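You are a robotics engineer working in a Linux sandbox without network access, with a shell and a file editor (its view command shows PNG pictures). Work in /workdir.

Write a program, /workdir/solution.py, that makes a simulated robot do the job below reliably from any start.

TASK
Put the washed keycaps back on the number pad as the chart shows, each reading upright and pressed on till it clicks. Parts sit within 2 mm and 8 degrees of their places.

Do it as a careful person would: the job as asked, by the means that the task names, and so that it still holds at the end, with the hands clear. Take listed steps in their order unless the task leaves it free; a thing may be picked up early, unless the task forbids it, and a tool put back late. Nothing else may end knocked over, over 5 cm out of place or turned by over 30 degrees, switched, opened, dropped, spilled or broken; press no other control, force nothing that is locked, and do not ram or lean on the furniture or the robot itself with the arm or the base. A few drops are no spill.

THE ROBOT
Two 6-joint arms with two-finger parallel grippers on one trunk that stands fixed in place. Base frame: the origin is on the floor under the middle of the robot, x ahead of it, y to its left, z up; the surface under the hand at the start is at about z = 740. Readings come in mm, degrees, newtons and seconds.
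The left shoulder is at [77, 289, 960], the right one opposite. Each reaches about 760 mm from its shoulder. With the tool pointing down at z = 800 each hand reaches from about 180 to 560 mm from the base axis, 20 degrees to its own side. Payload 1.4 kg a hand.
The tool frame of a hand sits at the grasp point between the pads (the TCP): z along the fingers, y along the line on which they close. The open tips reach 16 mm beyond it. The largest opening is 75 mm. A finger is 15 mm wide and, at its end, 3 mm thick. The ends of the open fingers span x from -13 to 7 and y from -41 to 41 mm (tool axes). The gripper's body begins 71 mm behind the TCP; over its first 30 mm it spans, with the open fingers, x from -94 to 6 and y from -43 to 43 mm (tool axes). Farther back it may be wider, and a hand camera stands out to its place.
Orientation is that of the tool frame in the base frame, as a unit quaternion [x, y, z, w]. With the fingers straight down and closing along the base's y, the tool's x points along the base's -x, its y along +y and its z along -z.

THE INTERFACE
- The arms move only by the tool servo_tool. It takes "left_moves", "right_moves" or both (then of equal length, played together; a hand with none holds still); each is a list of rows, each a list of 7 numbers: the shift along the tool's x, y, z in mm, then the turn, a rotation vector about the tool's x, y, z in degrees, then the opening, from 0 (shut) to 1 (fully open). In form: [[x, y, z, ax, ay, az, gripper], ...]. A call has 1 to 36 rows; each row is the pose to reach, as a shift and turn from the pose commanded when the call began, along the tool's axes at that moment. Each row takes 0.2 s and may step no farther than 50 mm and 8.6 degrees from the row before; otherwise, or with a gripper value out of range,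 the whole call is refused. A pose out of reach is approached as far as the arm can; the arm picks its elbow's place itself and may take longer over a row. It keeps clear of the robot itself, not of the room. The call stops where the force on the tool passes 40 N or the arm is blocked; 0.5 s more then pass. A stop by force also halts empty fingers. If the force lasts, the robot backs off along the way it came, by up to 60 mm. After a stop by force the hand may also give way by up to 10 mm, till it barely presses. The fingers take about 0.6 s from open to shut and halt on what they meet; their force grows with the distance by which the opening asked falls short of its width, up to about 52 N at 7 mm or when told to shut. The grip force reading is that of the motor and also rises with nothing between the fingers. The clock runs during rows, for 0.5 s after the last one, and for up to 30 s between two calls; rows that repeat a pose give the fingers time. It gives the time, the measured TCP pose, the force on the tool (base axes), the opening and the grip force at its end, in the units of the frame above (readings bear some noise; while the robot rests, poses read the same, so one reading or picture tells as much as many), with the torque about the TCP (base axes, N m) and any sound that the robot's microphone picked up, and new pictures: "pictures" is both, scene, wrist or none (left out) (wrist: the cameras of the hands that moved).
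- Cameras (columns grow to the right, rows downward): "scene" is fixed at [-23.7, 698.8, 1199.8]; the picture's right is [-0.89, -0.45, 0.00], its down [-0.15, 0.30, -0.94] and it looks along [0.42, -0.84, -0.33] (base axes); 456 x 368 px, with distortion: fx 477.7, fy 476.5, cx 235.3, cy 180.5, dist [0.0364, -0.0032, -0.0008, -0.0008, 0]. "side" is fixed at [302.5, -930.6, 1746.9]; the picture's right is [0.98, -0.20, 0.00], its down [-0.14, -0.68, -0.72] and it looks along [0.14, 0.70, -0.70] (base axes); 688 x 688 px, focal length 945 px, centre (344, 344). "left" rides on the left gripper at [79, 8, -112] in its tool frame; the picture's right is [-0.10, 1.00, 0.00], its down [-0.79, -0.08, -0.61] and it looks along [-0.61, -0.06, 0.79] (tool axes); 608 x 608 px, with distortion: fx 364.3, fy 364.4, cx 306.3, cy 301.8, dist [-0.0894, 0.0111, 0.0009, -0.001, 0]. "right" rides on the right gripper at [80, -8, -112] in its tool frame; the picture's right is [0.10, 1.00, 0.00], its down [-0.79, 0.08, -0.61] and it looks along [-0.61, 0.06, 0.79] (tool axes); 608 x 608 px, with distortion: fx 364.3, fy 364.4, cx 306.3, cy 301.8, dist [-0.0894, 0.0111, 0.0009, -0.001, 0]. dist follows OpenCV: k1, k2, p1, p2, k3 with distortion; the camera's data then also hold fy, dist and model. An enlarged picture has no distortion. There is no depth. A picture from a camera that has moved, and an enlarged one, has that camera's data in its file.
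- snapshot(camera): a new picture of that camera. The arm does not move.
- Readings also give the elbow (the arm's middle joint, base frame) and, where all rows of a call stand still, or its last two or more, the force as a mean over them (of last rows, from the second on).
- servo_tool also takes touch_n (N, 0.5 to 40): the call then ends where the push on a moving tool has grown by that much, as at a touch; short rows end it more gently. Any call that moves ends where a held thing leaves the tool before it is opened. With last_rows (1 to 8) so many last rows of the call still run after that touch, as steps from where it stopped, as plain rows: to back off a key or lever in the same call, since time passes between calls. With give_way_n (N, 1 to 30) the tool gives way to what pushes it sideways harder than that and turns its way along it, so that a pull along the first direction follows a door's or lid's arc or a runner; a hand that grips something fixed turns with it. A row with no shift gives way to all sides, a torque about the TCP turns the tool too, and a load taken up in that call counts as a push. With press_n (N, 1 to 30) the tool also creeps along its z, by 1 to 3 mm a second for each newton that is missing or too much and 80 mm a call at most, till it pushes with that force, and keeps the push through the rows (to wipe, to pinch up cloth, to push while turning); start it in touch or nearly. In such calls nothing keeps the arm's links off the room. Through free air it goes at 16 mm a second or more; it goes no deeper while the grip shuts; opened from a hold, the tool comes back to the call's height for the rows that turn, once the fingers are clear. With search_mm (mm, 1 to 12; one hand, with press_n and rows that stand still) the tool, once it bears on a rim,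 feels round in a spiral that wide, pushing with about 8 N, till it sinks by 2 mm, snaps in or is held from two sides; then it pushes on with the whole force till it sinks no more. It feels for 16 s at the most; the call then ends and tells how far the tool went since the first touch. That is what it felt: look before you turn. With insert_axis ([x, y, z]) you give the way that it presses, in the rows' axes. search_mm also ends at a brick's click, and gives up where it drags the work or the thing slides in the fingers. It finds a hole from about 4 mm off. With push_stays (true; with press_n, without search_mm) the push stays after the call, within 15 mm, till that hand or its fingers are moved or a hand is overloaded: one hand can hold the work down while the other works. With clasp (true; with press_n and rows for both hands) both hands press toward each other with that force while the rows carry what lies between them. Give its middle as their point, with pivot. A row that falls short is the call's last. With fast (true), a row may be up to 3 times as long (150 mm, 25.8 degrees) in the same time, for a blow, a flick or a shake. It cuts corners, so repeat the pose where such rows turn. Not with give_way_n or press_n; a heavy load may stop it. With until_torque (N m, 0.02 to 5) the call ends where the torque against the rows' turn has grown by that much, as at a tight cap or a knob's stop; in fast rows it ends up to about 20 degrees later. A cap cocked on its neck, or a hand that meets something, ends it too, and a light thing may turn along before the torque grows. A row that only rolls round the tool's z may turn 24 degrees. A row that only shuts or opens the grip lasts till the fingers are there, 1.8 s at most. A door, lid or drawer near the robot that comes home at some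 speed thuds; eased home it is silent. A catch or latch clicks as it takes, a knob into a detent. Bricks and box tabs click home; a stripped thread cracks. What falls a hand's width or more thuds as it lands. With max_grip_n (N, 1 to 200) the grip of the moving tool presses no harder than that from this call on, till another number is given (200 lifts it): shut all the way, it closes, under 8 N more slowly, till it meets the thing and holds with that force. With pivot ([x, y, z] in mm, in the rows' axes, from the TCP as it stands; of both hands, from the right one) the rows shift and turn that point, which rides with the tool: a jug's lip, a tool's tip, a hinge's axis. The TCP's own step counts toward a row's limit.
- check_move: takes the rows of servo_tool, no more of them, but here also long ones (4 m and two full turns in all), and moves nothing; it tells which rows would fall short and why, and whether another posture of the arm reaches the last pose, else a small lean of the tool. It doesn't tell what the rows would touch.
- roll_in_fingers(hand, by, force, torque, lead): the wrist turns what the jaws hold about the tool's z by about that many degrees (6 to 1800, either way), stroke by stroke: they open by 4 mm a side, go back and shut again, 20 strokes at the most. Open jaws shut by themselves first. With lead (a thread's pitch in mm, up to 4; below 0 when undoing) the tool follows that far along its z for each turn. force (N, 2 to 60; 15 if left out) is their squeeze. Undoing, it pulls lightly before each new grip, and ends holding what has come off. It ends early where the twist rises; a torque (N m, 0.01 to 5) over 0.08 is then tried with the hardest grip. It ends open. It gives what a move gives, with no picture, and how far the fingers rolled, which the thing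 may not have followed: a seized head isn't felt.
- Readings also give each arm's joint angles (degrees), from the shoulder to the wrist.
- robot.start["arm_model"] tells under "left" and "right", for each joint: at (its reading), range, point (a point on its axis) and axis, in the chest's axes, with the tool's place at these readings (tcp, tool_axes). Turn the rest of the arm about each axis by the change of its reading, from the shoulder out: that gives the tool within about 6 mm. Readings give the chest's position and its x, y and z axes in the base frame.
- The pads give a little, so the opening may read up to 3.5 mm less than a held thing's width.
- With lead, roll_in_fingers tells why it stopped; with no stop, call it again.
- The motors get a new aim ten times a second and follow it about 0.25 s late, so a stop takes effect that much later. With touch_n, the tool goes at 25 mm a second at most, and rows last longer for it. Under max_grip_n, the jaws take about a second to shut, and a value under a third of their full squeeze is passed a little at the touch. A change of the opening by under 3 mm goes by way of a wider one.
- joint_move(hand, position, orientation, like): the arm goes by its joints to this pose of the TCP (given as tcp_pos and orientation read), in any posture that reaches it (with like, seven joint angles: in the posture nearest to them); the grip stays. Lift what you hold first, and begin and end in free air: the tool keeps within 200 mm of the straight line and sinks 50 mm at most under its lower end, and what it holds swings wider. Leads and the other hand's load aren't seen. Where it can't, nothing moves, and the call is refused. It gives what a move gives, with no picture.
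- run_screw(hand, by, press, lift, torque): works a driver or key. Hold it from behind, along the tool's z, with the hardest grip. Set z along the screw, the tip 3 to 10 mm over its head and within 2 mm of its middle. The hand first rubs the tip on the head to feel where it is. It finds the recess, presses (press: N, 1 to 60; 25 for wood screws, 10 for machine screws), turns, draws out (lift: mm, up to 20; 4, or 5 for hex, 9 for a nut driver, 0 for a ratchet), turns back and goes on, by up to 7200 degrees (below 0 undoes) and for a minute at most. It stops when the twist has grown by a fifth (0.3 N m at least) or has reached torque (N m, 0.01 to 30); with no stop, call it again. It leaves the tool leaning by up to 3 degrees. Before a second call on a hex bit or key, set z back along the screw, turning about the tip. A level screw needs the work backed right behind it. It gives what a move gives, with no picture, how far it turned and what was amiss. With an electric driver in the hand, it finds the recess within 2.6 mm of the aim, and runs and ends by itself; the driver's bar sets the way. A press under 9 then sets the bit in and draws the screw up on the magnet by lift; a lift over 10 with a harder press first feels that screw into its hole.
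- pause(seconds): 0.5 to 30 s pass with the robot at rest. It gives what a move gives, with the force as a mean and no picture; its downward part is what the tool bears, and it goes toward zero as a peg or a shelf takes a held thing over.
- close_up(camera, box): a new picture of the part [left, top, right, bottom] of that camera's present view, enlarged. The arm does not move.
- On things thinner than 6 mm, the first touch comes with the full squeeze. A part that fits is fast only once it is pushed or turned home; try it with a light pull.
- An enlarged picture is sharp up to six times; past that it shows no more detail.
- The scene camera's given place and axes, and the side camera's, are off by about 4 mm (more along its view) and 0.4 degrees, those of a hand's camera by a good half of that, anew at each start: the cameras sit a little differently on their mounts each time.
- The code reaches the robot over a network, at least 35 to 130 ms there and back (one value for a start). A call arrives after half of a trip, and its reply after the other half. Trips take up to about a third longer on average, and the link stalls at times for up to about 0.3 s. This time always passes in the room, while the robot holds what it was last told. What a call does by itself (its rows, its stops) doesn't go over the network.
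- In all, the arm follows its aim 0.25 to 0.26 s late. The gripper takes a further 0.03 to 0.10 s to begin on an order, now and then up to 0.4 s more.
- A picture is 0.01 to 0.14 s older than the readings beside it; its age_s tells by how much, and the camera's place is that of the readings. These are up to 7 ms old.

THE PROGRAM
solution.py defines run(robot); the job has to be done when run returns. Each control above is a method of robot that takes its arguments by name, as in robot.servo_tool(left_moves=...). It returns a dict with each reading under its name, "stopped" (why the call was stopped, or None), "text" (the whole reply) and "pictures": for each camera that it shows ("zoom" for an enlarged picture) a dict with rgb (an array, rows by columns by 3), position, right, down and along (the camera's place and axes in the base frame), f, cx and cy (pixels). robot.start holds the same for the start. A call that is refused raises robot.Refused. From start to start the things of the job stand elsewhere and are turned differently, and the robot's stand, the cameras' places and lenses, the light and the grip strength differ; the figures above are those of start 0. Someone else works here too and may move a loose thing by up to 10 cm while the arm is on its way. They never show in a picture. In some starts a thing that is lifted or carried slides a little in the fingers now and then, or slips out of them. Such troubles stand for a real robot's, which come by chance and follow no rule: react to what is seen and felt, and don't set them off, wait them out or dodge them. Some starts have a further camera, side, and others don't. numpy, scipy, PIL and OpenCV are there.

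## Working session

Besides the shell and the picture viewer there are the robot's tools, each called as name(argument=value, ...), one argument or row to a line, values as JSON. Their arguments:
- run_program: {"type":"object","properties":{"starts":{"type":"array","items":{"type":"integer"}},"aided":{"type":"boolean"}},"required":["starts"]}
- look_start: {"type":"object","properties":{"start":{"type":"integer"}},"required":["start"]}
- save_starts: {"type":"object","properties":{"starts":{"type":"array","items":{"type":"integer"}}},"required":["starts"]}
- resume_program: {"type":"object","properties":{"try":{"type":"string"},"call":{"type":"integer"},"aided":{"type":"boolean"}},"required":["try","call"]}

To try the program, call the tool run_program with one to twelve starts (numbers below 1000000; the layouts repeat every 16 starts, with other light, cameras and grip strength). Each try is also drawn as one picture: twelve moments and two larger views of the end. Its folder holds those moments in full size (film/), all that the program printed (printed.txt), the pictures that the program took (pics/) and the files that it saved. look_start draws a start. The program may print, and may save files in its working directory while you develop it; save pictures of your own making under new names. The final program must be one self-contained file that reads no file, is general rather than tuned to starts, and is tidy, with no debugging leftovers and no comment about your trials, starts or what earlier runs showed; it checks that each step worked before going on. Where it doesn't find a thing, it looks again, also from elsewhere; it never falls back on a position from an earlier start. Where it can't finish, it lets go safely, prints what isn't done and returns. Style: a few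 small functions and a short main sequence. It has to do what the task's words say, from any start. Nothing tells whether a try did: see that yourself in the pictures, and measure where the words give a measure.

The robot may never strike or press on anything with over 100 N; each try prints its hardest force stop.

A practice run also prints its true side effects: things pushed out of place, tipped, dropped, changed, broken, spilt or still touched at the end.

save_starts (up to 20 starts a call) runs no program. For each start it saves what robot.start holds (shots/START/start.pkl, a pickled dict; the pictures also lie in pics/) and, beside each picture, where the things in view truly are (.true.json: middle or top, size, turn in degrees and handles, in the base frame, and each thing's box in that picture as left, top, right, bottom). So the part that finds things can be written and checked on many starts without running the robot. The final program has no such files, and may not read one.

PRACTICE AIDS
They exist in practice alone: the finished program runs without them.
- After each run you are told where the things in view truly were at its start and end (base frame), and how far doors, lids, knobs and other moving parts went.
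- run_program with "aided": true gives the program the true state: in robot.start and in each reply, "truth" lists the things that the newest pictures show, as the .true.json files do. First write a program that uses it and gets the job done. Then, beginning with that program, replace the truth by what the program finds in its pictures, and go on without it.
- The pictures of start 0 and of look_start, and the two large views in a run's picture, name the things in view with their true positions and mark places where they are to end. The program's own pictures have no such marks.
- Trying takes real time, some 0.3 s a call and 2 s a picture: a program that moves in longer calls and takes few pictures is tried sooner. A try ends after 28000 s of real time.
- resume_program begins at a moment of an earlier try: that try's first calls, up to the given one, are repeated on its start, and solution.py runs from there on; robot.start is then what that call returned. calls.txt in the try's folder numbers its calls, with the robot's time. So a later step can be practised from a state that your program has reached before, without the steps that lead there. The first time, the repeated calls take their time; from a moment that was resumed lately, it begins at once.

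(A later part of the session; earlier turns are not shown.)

run_program(
  starts=[8,7,14,5,22,17,18,19],
)

```text
start 8: the program ran to its end; ended at 8430 s after 4396 calls; force stops 3, the hardest at 47 N; side effects: keycap zero on the floor; picture: runs/012_start8/film.png
truly, at the start (base frame, mm): seven keycap middle [596.0, 129.0, 753.0], turned 135.0 degrees; eight keycap middle [571.0, 208.0, 753.0], turned 117.0 degrees; nine keycap middle [354.0, 40.0, 753.0], turned -92.0 degrees; minus keycap middle [550.0, 52.0, 753.0], turned 168.0 degrees; four keycap middle [262.0, -68.0, 753.0], turned -104.0 degrees; five keycap middle [523.0, 131.0, 753.0], turned 124.0 degrees; six keycap middle [447.0, 192.0, 753.0], turned 48.0 degrees; plus keycap middle [427.0, 123.0, 753.0], turned 79.0 degrees; one keycap middle [390.0, 12.0, 753.0], turned 56.0 degrees; two keycap middle [604.0, -160.0, 750.0], turned -114.0 degrees; three keycap middle [383.0, 69.0, 753.0], turned 27.0 degrees; enter keycap middle [490.0, 169.0, 753.0], turned -133.0 degrees; zero keycap middle [414.0, -50.0, 753.0], turned 65.0 degrees; percent keycap middle [498.0, -174.0, 753.0], turned 153.0 degrees; point keycap middle [510.0, -248.0, 752.0], turned -179.0 degrees; number pad middle [515.0, -21.0, 759.0], turned -135.0 degrees
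truly, at the end (base frame, mm): seven keycap middle [297.0, -67.0, 756.0], turned -105.0 degrees; eight keycap middle [377.0, -42.0, 756.0], turned 18.0 degrees; nine keycap middle [316.0, -71.0, 756.0], turned -147.0 degrees; minus keycap middle [336.0, -78.0, 753.0], turned -141.0 degrees; four keycap middle [328.0, -59.0, 753.0], turned -134.0 degrees; five keycap middle [305.0, -43.0, 753.0], turned -133.0 degrees; six keycap middle [348.0, -62.0, 753.0], turned 53.0 degrees; plus keycap middle [358.0, -48.0, 753.0], turned -133.0 degrees; one keycap middle [280.0, -14.0, 753.0], turned -154.0 degrees; two keycap middle [319.0, -51.0, 762.0], turned -136.0 degrees; three keycap middle [285.0, -31.0, 753.0], turned -155.0 degrees; enter keycap middle [294.0, -90.0, 753.0], turned 47.0 degrees; zero keycap middle [369.0, 452.0, 8.0], turned -9.0 degrees; percent keycap middle [319.0, -88.0, 753.0], turned -147.0 degrees; point keycap middle [353.0, 30.0, 756.0], turned 31.0 degrees
Not pressed on: 7 8 9 - 4 5 6 + 1 2 3 0 % . =

start 7: the program ran to its end; ended at 18428 s after 11332 calls; force stops 0; side effects: none; picture: runs/012_start7/film.png
truly, at the start (base frame, mm): seven keycap middle [473.0, -177.0, 753.0], turned 121.0 degrees; eight keycap middle [389.0, -35.0, 753.0], turned 10.0 degrees; nine keycap middle [559.0, -39.0, 753.0], turned -21.0 degrees; minus keycap middle [513.0, 80.0, 753.0], turned -58.0 degrees; four keycap middle [292.0, -306.0, 753.0], turned 20.0 degrees; five keycap middle [528.0, -252.0, 753.0], turned -11.0 degrees; six keycap middle [519.0, -326.0, 753.0], turned 177.0 degrees; plus keycap middle [660.0, -195.0, 745.0], turned -174.0 degrees; one keycap middle [333.0, -187.0, 753.0], turned 179.0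 degrees; two keycap middle [556.0, -151.0, 753.0], turned -146.0 degrees; three keycap middle [423.0, -179.0, 753.0], turned 170.0 degrees; enter keycap middle [323.0, -58.0, 753.0], turned 109.0 degrees; zero keycap middle [640.0, -146.0, 750.0], turned -105.0 degrees; percent keycap middle [445.0, 134.0, 753.0], turned 163.0 degrees; point keycap middle [359.0, -106.0, 753.0], turned 32.0 degrees; green work board middle [454.0, -100.0, 746.0], turned -90.0 degrees
truly, at the end (base frame, mm): seven keycap middle [331.0, 104.0, 753.0], turned -91.0 degrees; eight keycap middle [381.0, -17.0, 753.0], turned -91.0 degrees; nine keycap middle [318.0, -163.0, 753.0], turned -91.0 degrees; minus keycap middle [372.0, -58.0, 753.0], turned -91.0 degrees; four keycap middle [404.0, 73.0, 753.0], turned -91.0 degrees; five keycap middle [386.0, -274.0, 753.0], turned -91.0 degrees; six keycap middle [443.0, 12.0, 753.0], turned -91.0 degrees; plus keycap middle [370.0, -97.0, 753.0], turned -91.0 degrees; one keycap middle [339.0, -224.0, 753.0], turned -91.0 degrees; two keycap middle [321.0, -106.0, 753.0], turned -91.0 degrees; three keycap middle [408.0, -206.0, 753.0], turned -91.0 degrees; enter keycap middle [322.0, -58.0, 753.0], turned -91.0 degrees; zero keycap middle [354.0, 44.0, 753.0], turned -91.0 degrees; percent keycap middle [330.0, -4.0, 753.0], turned -91.0 degrees; point keycap middle [369.0, -155.0, 753.0], turned -91.0 degrees; green work board middle [454.0, -100.0, 746.0], turned -90.0 degrees
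Not pressed on: 7 8 9 - 4 5 6 + 1 2 3 0 % . =

start 14: the program ran to its end; ended at 14361 s after 9434 calls; force stops 0; side effects: none; picture: runs/012_start14/film.png
truly, at the start (base frame, mm): seven keycap middle [276.0, 18.0, 753.0], turned -103.0 degrees; eight keycap middle [243.0, -60.0, 753.0], turned -97.0 degrees; nine keycap middle [597.0, -8.0, 748.0], turned -163.0 degrees; minus keycap middle [594.0, 66.0, 749.0], turned 61.0 degrees; four keycap middle [230.0, -200.0, 753.0], turned -10.0 degrees; five keycap middle [492.0, 31.0, 753.0], turned -138.0 degrees; six keycap middle [545.0, -22.0, 753.0], turned 157.0 degrees; plus keycap middle [551.0, -162.0, 753.0], turned 160.0 degrees; one keycap middle [430.0, -261.0, 753.0], turned -171.0 degrees; two keycap middle [317.0, 131.0, 753.0], turned -165.0 degrees; three keycap middle [509.0, -19.0, 753.0], turned 7.0 degrees; enter keycap middle [585.0, 159.0, 753.0], turned 50.0 degrees; zero keycap middle [579.0, -229.0, 753.0], turned 129.0 degrees; percent keycap middle [288.0, -247.0, 753.0], turned 80.0 degrees; point keycap middle [384.0, 52.0, 753.0], turned 6.0 degrees; green work board middle [404.0, -50.0, 746.0], turned -90.0 degrees
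truly, at the end (base frame, mm): seven keycap middle [413.0, -160.0, 753.0], turned -90.0 degrees; eight keycap middle [419.0, 60.0, 753.0], turned -89.0 degrees; nine keycap middle [477.0, -7.0, 761.0], turned 113.0 degrees; minus keycap middle [470.0, -168.0, 753.0], turned -76.0 degrees; four keycap middle [322.0, -72.0, 753.0], turned -89.0 degrees; five keycap middle [339.0, -110.0, 753.0], turned -90.0 degrees; six keycap middle [278.0, 19.0, 753.0], turned -89.0 degrees; plus keycap middle [282.0, -180.0, 753.0], turned -90.0 degrees; one keycap middle [358.0, -74.0, 756.0], turned -130.0 degrees; two keycap middle [283.0, -122.0, 753.0], turned -89.0 degrees; three keycap middle [272.0, -60.0, 753.0], turned -89.0 degrees; enter keycap middle [339.0, 48.0, 753.0], turned -89.0 degrees; zero keycap middle [319.0, -20.0, 753.0], turned -89.0 degrees; percent keycap middle [301.0, 110.0, 753.0], turned -88.0 degrees; point keycap middle [352.0, -178.0, 753.0], turned -90.0 degrees; green work board middle [404.0, -50.0, 746.0], turned -90.0 degrees
Not pressed on: 7 8 9 - 4 5 6 + 1 2 3 0 % . =

start 5: the program ran to its end; ended at 17692 s after 10217 calls; force stops 1, the hardest at 40 N; side effects: keycap five on the floor; picture: runs/012_start5/film.png
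truly, at the start (base frame, mm): seven keycap middle [525.0, 223.0, 753.0], turned -178.0 degrees; eight keycap middle [232.0, 119.0, 753.0], turned 18.0 degrees; nine keycap middle [505.0, 32.0, 753.0], turned 174.0 degrees; minus keycap middle [311.0, 207.0, 753.0], turned 93.0 degrees; four keycap middle [539.0, -92.0, 750.0], turned 99.0 degrees; five keycap middle [180.0, 114.0, 753.0], turned -61.0 degrees; six keycap middle [244.0, -226.0, 753.0], turned -118.0 degrees; plus keycap middle [392.0, -97.0, 753.0], turned 89.0 degrees; one keycap middle [252.0, -89.0, 753.0], turned 33.0 degrees; two keycap middle [498.0, 161.0, 753.0], turned 145.0 degrees; three keycap middle [555.0, -173.0, 745.0], turned 93.0 degrees; enter keycap middle [250.0, -28.0, 753.0], turned -95.0 degrees; zero keycap middle [469.0, 25.0, 753.0], turned -161.0 degrees; percent keycap middle [501.0, -219.0, 753.0], turned 19.0 degrees; point keycap middle [491.0, -121.0, 753.0], turned 108.0 degrees; number pad middle [379.0, 0.0, 759.0], turned -90.0 degrees
truly, at the end (base frame, mm): seven keycap middle [388.0, -116.0, 753.0], turned -89.0 degrees; eight keycap middle [373.0, 114.0, 753.0], turned -89.0 degrees; nine keycap middle [294.0, 172.0, 764.0], turned -89.0 degrees; minus keycap middle [255.0, -594.0, 764.0], turned 125.0 degrees; four keycap middle [303.0, -630.0, 764.0], turned 126.0 degrees; five keycap middle [-110.0, -504.0, 8.0], turned 138.0 degrees; six keycap middle [282.0, -599.0, 764.0], turned 125.0 degrees; plus keycap middle [295.0, 174.0, 753.0], turned -89.0 degrees; one keycap middle [269.0, -69.0, 753.0], turned -89.0 degrees; two keycap middle [280.0, -15.0, 753.0], turned -88.0 degrees; three keycap middle [372.0, 11.0, 753.0], turned -90.0 degrees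; enter keycap middle [252.0, -134.0, 753.0], turned -89.0 degrees; zero keycap middle [335.0, -608.0, 764.0], turned 125.0 degrees; percent keycap middle [318.0, -114.0, 753.0], turned -89.0 degrees; point keycap middle [268.0, 44.0, 753.0], turned -90.0 degrees; number pad middle [292.0, -604.0, 751.0], turned 125.0 degrees
Not pressed on: 7 8 9 - 4 5 6 + 1 2 3 0 % . =

start 22: the program ran to its end; ended at 12609 s after 8474 calls; force stops 0; side effects: none; picture: runs/012_start22/film.png
truly, at the start (base frame, mm): seven keycap middle [311.0, 134.0, 753.0], turned -79.0 degrees; eight keycap middle [298.0, -43.0, 753.0], turned 118.0 degrees; nine keycap middle [454.0, 14.0, 753.0], turned 130.0 degrees; minus keycap middle [529.0, -162.0, 753.0], turned -108.0 degrees; four keycap middle [344.0, -223.0, 753.0], turned 152.0 degrees; five keycap middle [207.0, 35.0, 753.0], turned 147.0 degrees; six keycap middle [376.0, -103.0, 753.0], turned -107.0 degrees; plus keycap middle [292.0, 205.0, 753.0], turned 178.0 degrees; one keycap middle [458.0, -191.0, 753.0], turned -61.0 degrees; two keycap middle [517.0, -110.0, 753.0], turned 31.0 degrees; three keycap middle [558.0, 176.0, 745.0], turned -46.0 degrees; enter keycap middle [255.0, 45.0, 753.0], turned -179.0 degrees; zero keycap middle [493.0, 98.0, 753.0], turned -113.0 degrees; percent keycap middle [501.0, -216.0, 753.0], turned -171.0 degrees; point keycap middle [356.0, 206.0, 753.0], turned -5.0 degrees; number pad middle [379.0, 0.0, 759.0], turned -90.0 degrees
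truly, at the end (base frame, mm): seven keycap middle [398.0, 101.0, 756.0], turned 102.0 degrees; eight keycap middle [365.0, -110.0, 753.0], turned -90.0 degrees; nine keycap middle [384.0, 169.0, 753.0], turned -91.0 degrees; minus keycap middle [246.0, -139.0, 753.0], turned -90.0 degrees; four keycap middle [396.0, -171.0, 753.0], turned -91.0 degrees; five keycap middle [260.0, 454.0, 745.0], turned -40.0 degrees; six keycap middle [364.0, -79.0, 753.0], turned 96.0 degrees; plus keycap middle [295.0, -99.0, 753.0], turned -90.0 degrees; one keycap middle [433.0, -110.0, 753.0], turned -90.0 degrees; two keycap middle [265.0, 34.0, 756.0], turned -91.0 degrees; three keycap middle [265.0, -40.0, 753.0], turned -90.0 degrees; enter keycap middle [316.0, -159.0, 753.0], turned -90.0 degrees; zero keycap middle [284.0, 98.0, 753.0], turned -90.0 degrees; percent keycap middle [314.0, 157.0, 764.0], turned -90.0 degrees; point keycap middle [314.0, 158.0, 753.0], turned -88.0 degrees
Not pressed on: 7 8 9 - 4 5 6 + 1 2 3 0 % . =

start 17: the program ran to its end; ended at 12086 s after 7649 calls; force stops 0; side effects: none; picture: runs/012_start17/film.png
truly, at the start (base frame, mm): seven keycap middle [334.0, 149.0, 753.0], turned -90.0 degrees; eight keycap middle [316.0, 274.0, 753.0], turned 159.0 degrees; nine keycap middle [499.0, 293.0, 753.0], turned 52.0 degrees; minus keycap middle [480.0, 329.0, 753.0], turned 2.0 degrees; four keycap middle [577.0, 54.0, 753.0], turned 86.0 degrees; five keycap middle [335.0, -106.0, 753.0], turned 122.0 degrees; six keycap middle [574.0, -151.0, 753.0], turned 55.0 degrees; plus keycap middle [510.0, 217.0, 753.0], turned -103.0 degrees; one keycap middle [585.0, 153.0, 753.0], turned 164.0 degrees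; two keycap middle [611.0, 89.0, 753.0], turned 30.0 degrees; three keycap middle [415.0, -88.0, 753.0], turned 7.0 degrees; enter keycap middle [327.0, 106.0, 753.0], turned -101.0 degrees; zero keycap middle [529.0, -124.0, 753.0], turned -10.0 degrees; percent keycap middle [395.0, 32.0, 753.0], turned -29.0 degrees; point keycap middle [324.0, 45.0, 753.0], turned -65.0 degrees; green work board middle [454.0, 100.0, 746.0], turned -90.0 degrees
truly, at the end (base frame, mm): seven keycap middle [390.0, 111.0, 756.0], turned -22.0 degrees; eight keycap middle [336.0, -25.0, 756.0], turned -103.0 degrees; nine keycap middle [323.0, 111.0, 753.0], turned -90.0 degrees; minus keycap middle [511.0, 38.0, 753.0], turned 175.0 degrees; four keycap middle [351.0, 73.0, 756.0], turned -91.0 degrees; five keycap middle [328.0, 173.0, 764.0], turned -90.0 degrees; six keycap middle [330.0, 175.0, 753.0], turned -90.0 degrees; plus keycap middle [392.0, -60.0, 753.0], turned -91.0 degrees; one keycap middle [77.0, 162.0, 51.0], turned -125.0 degrees; two keycap middle [394.0, 1.0, 753.0], turned -90.0 degrees; three keycap middle [316.0, 74.0, 753.0], turned -91.0 degrees; enter keycap middle [329.0, 33.0, 753.0], turned -91.0 degrees; zero keycap middle [390.0, 163.0, 753.0], turned 40.0 degrees; percent keycap middle [366.0, 229.0, 753.0], turned -91.0 degrees; point keycap middle [392.0, 84.0, 756.0], turned -80.0 degrees; green work board middle [454.0, 100.0, 746.0], turned -90.0 degrees
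Not pressed on: 7 8 9 - 4 5 6 + 1 2 3 0 % . =

start 18: the program ran to its end; ended at 10501 s after 6940 calls; force stops 12, the hardest at 55 N; side effects: none; picture: runs/012_start18/film.png
truly, at the start (base frame, mm): seven keycap middle [307.0, -134.0, 753.0], turned 145.0 degrees; eight keycap middle [264.0, -58.0, 753.0], turned -155.0 degrees; nine keycap middle [394.0, -79.0, 753.0], turned -168.0 degrees; minus keycap middle [258.0, 38.0, 753.0], turned 99.0 degrees; four keycap middle [461.0, 141.0, 753.0], turned -105.0 degrees; five keycap middle [296.0, 133.0, 753.0], turned 161.0 degrees; six keycap middle [547.0, 147.0, 753.0], turned 42.0 degrees; plus keycap middle [236.0, 86.0, 753.0], turned 151.0 degrees; one keycap middle [551.0, 92.0, 753.0], turned -132.0 degrees; two keycap middle [458.0, 306.0, 753.0], turned 96.0 degrees; three keycap middle [340.0, 27.0, 753.0], turned -113.0 degrees; enter keycap middle [308.0, -47.0, 753.0], turned -159.0 degrees; zero keycap middle [356.0, 255.0, 753.0], turned 147.0 degrees; percent keycap middle [569.0, -16.0, 753.0], turned 140.0 degrees; point keycap middle [499.0, 141.0, 753.0], turned 35.0 degrees; green work board middle [404.0, 50.0, 746.0], turned -90.0 degrees
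truly, at the end (base frame, mm): seven keycap middle [298.0, -158.0, 753.0], turned -92.0 degrees; eight keycap middle [406.0, 25.0, 773.0], turned -1.0 degrees; nine keycap middle [477.0, 27.0, 757.0], turned -91.0 degrees; minus keycap middle [325.0, -99.0, 753.0], turned -90.0 degrees; four keycap middle [306.0, 166.0, 756.0], turned 94.0 degrees; five keycap middle [414.0, 68.0, 776.0], turned -6.0 degrees; six keycap middle [373.0, 160.0, 753.0], turned -89.0 degrees; plus keycap middle [298.0, -158.0, 764.0], turned -89.0 degrees; one keycap middle [314.0, -38.0, 756.0], turned 46.0 degrees; two keycap middle [315.0, 44.0, 753.0], turned -91.0 degrees; three keycap middle [273.0, -1.0, 753.0], turned -89.0 degrees; enter keycap middle [287.0, 107.0, 756.0], turned 61.0 degrees; zero keycap middle [320.0, 178.0, 753.0], turned -137.0 degrees; percent keycap middle [389.0, 53.0, 777.0], turned -96.0 degrees; point keycap middle [384.0, -67.0, 753.0], turned -90.0 degrees; number pad middle [417.0, 50.0, 762.0], turned -91.0 degrees
Not pressed on: 7 8 9 - 4 5 6 + 1 2 3 0 % . =

start 19: the program ran to its end; ended at 18984 s after 9700 calls; force stops 7, the hardest at 51 N; side effects: none; picture: runs/012_start19/film.png
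truly, at the start (base frame, mm): seven keycap middle [343.0, -215.0, 753.0], turned -166.0 degrees; eight keycap middle [251.0, 76.0, 753.0], turned -30.0 degrees; nine keycap middle [292.0, 136.0, 753.0], turned -70.0 degrees; minus keycap middle [609.0, 67.0, 745.0], turned 179.0 degrees; four keycap middle [511.0, -73.0, 753.0], turned 168.0 degrees; five keycap middle [299.0, 172.0, 753.0], turned -17.0 degrees; six keycap middle [260.0, -43.0, 753.0], turned 33.0 degrees; plus keycap middle [345.0, -26.0, 753.0], turned -172.0 degrees; one keycap middle [273.0, -180.0, 753.0], turned 58.0 degrees; two keycap middle [442.0, 70.0, 753.0], turned -3.0 degrees; three keycap middle [549.0, -120.0, 753.0], turned -47.0 degrees; enter keycap middle [346.0, 162.0, 753.0], turned -65.0 degrees; zero keycap middle [412.0, -198.0, 753.0], turned 0.0 degrees; percent keycap middle [426.0, -156.0, 753.0], turned -85.0 degrees; point keycap middle [601.0, -82.0, 745.0], turned -57.0 degrees; green work board middle [404.0, 0.0, 746.0], turned -90.0 degrees
truly, at the end (base frame, mm): seven keycap middle [380.0, 156.0, 753.0], turned -92.0 degrees; eight keycap middle [316.0, 75.0, 764.0], turned -97.0 degrees; nine keycap middle [346.0, 143.0, 780.0], turned -82.0 degrees; minus keycap middle [327.0, 105.0, 755.0], turned 55.0 degrees; four keycap middle [330.0, 88.0, 757.0], turned 81.0 degrees; five keycap middle [324.0, 159.0, 777.0], turned -81.0 degrees; six keycap middle [327.0, 140.0, 780.0], turned -84.0 degrees; plus keycap middle [408.0, -29.0, 756.0], turned 93.0 degrees; one keycap middle [305.0, 101.0, 754.0], turned 110.0 degrees; two keycap middle [293.0, 70.0, 753.0], turned -89.0 degrees; three keycap middle [309.0, 129.0, 781.0], turned 4.0 degrees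; enter keycap middle [322.0, 70.0, 753.0], turned -87.0 degrees; zero keycap middle [301.0, 163.0, 776.0], turned 96.0 degrees; percent keycap middle [318.0, 51.0, 753.0], turned -87.0 degrees; point keycap middle [312.0, 56.0, 764.0], turned -91.0 degrees; number pad middle [320.0, 147.0, 766.0], turned -82.0 degrees
Not pressed on: 7 8 9 - 4 5 6 + 1 2 3 0 % . =
```

```bash
cd /workdir; df -h . | tail -1; ls -la runs/012_*/log.txt; grep -n -m1 -A32 'HANDLE 7.*direct' runs/012_start17/log.txt | cut -c1-170; for s in 8 7 17; do grep -c SLID runs/012_start$s/log.txt; grep -c 'NO PAD' runs/012_start$s/log.txt; grep -c BLOCKED runs/012_start$s/log.txt;  done
```

```text
/dev/vda        252G   16G   67G  19% /
-rw-r--r-- 1 agent agent 462179 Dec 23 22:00 runs/012_start14/log.txt
-rw-r--r-- 1 agent agent 371070 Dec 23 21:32 runs/012_start17/log.txt
-rw-r--r-- 1 agent agent 537131 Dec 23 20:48 runs/012_start18/log.txt
-rw-r--r-- 1 agent agent 720580 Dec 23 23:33 runs/012_start19/log.txt
-rw-r--r-- 1 agent agent 428778 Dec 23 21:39 runs/012_start22/log.txt
-rw-r--r-- 1 agent agent 827968 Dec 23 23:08 runs/012_start5/log.txt
-rw-r--r-- 1 agent agent 544622 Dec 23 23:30 runs/012_start7/log.txt
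-rw-r--r-- 1 agent agent 279634 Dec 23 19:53 runs/012_start8/log.txt
51:[38/67] HANDLE 7 [329.77 149.36 753.35] 0 direct ('left', array([28.,  5.,  0.]), array([-34.,  28., 108.,  42.,  -4.,  56.]))
52-[39/70]   cap 7 1.24 [-2.9  -1.85  0.03] [-0.1   0.04 -0.11]
53-[39/70]   err [ 3.61  1.01 25.99]
54-[40/72]   cap 7 1.24 [-0.11 -0.02  0.02] [-0.2  -0.2  -0.06]
55-[40/72]   err [ 0.6  -0.21  6.39]
56-[41/74]   cap 7 1.22 [ 0.48  1.11 -0.17] [0.2  0.08 0.43]
57-[41/74]   err [-0.7   0.56  0.93]
58-[42/76]   cap 7 1.22 [-0.04 -0.86  0.23] [ 0.12 -0.08 -0.26]
59-[42/76]   err [-0.45  0.48 -0.27]
60-[42/78]   width 15.5
61-[43/79]   cap 7 1.18 [ 0.08  0.1  -0.55] [0.48 0.42 0.46]
62-[43/79]   held [1.02 0.07 6.68]
63-[43/80]    reply: ['stopped in row 11 (left hand): the held thing left the tool; the commanded pose is now the measured one'] None
64-[43/80] TRAVEL FAILED [-0.4  -0.53  0.81  0.17  0.03  0.23] stopped in row 11 (left hand): the held thing left the tool; the commanded pose is now the measured one
65-[44/82] SEARCH [510.28 130.31 751.  ] 9 335
66-[45/84] SEARCH [420.29 129.89 751.  ] 10 293
67-[46/86] find [484.26 136.19 773.  ] (None, array([495.86, 133.39, 768.14]), 106) 0.6
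68-[47/88] find [484.26 136.19 773.  ] (None, array([495.91, 121.73, 773.24]), 51) 0.56
69-[48/90] find [484.26 136.19 773.  ] (None, array([495.  , 123.87, 772.99]), 128) 0.55
70-[49/92] find [484.26 136.19 773.  ] (None, array([497.96, 135.45, 770.32]), 154) 0.53
71-[50/94] find [484.26 136.19 773.  ] (None, array([483.53, 151.13, 759.73]), 123) 0.58
72-[51/96] find [484.37 112.19 777.  ] (None, array([506.73, 112.87, 776.22]), 123) 0.59
73-[52/98] find [484.37 112.19 777.  ] (None, array([493.13, 103.62, 778.02]), 128) 0.54
74-[53/100] find [484.37 112.19 777.  ] (None, array([493.7 , 118.47, 775.27]), 52) 0.55
75-[54/102] find [484.37 112.19 777.  ] (None, array([500.21, 102.35, 770.54]), 105) 0.54
76-[55/104] find [484.37 112.19 777.  ] (None, array([488.56,  98.93, 768.13]), 57) 0.42
77-[56/106] find [508.26 136.3  767.  ] (None, array([512.23, 131.43, 767.54]), 126) 0.66
78-[57/108] find [508.26 136.3  767.  ] (None, array([515.37, 125.81, 762.42]), 55) 0.62
79-[58/110] find [508.26 136.3  767.  ] (None, array([513.47, 126.61, 764.66]), 127) 0.59
80-[58/110] HANDLE None [513.47 126.61 764.66] 127 shift ('left', array([28., 45.,  2.]), array([-19.,  36., 105.,  -7.,   0., -15.]))
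81-[59/112]   cap None 0.2 [ 5.28  2.71 -6.71] [ 5.53 -0.02  6.13]
82-[59/112] PICK: cap changed
83-[60/114] SEARCH [510.28 130.31 751.  ] 9 336
9
25
0
1
407
0
1
263
0
```

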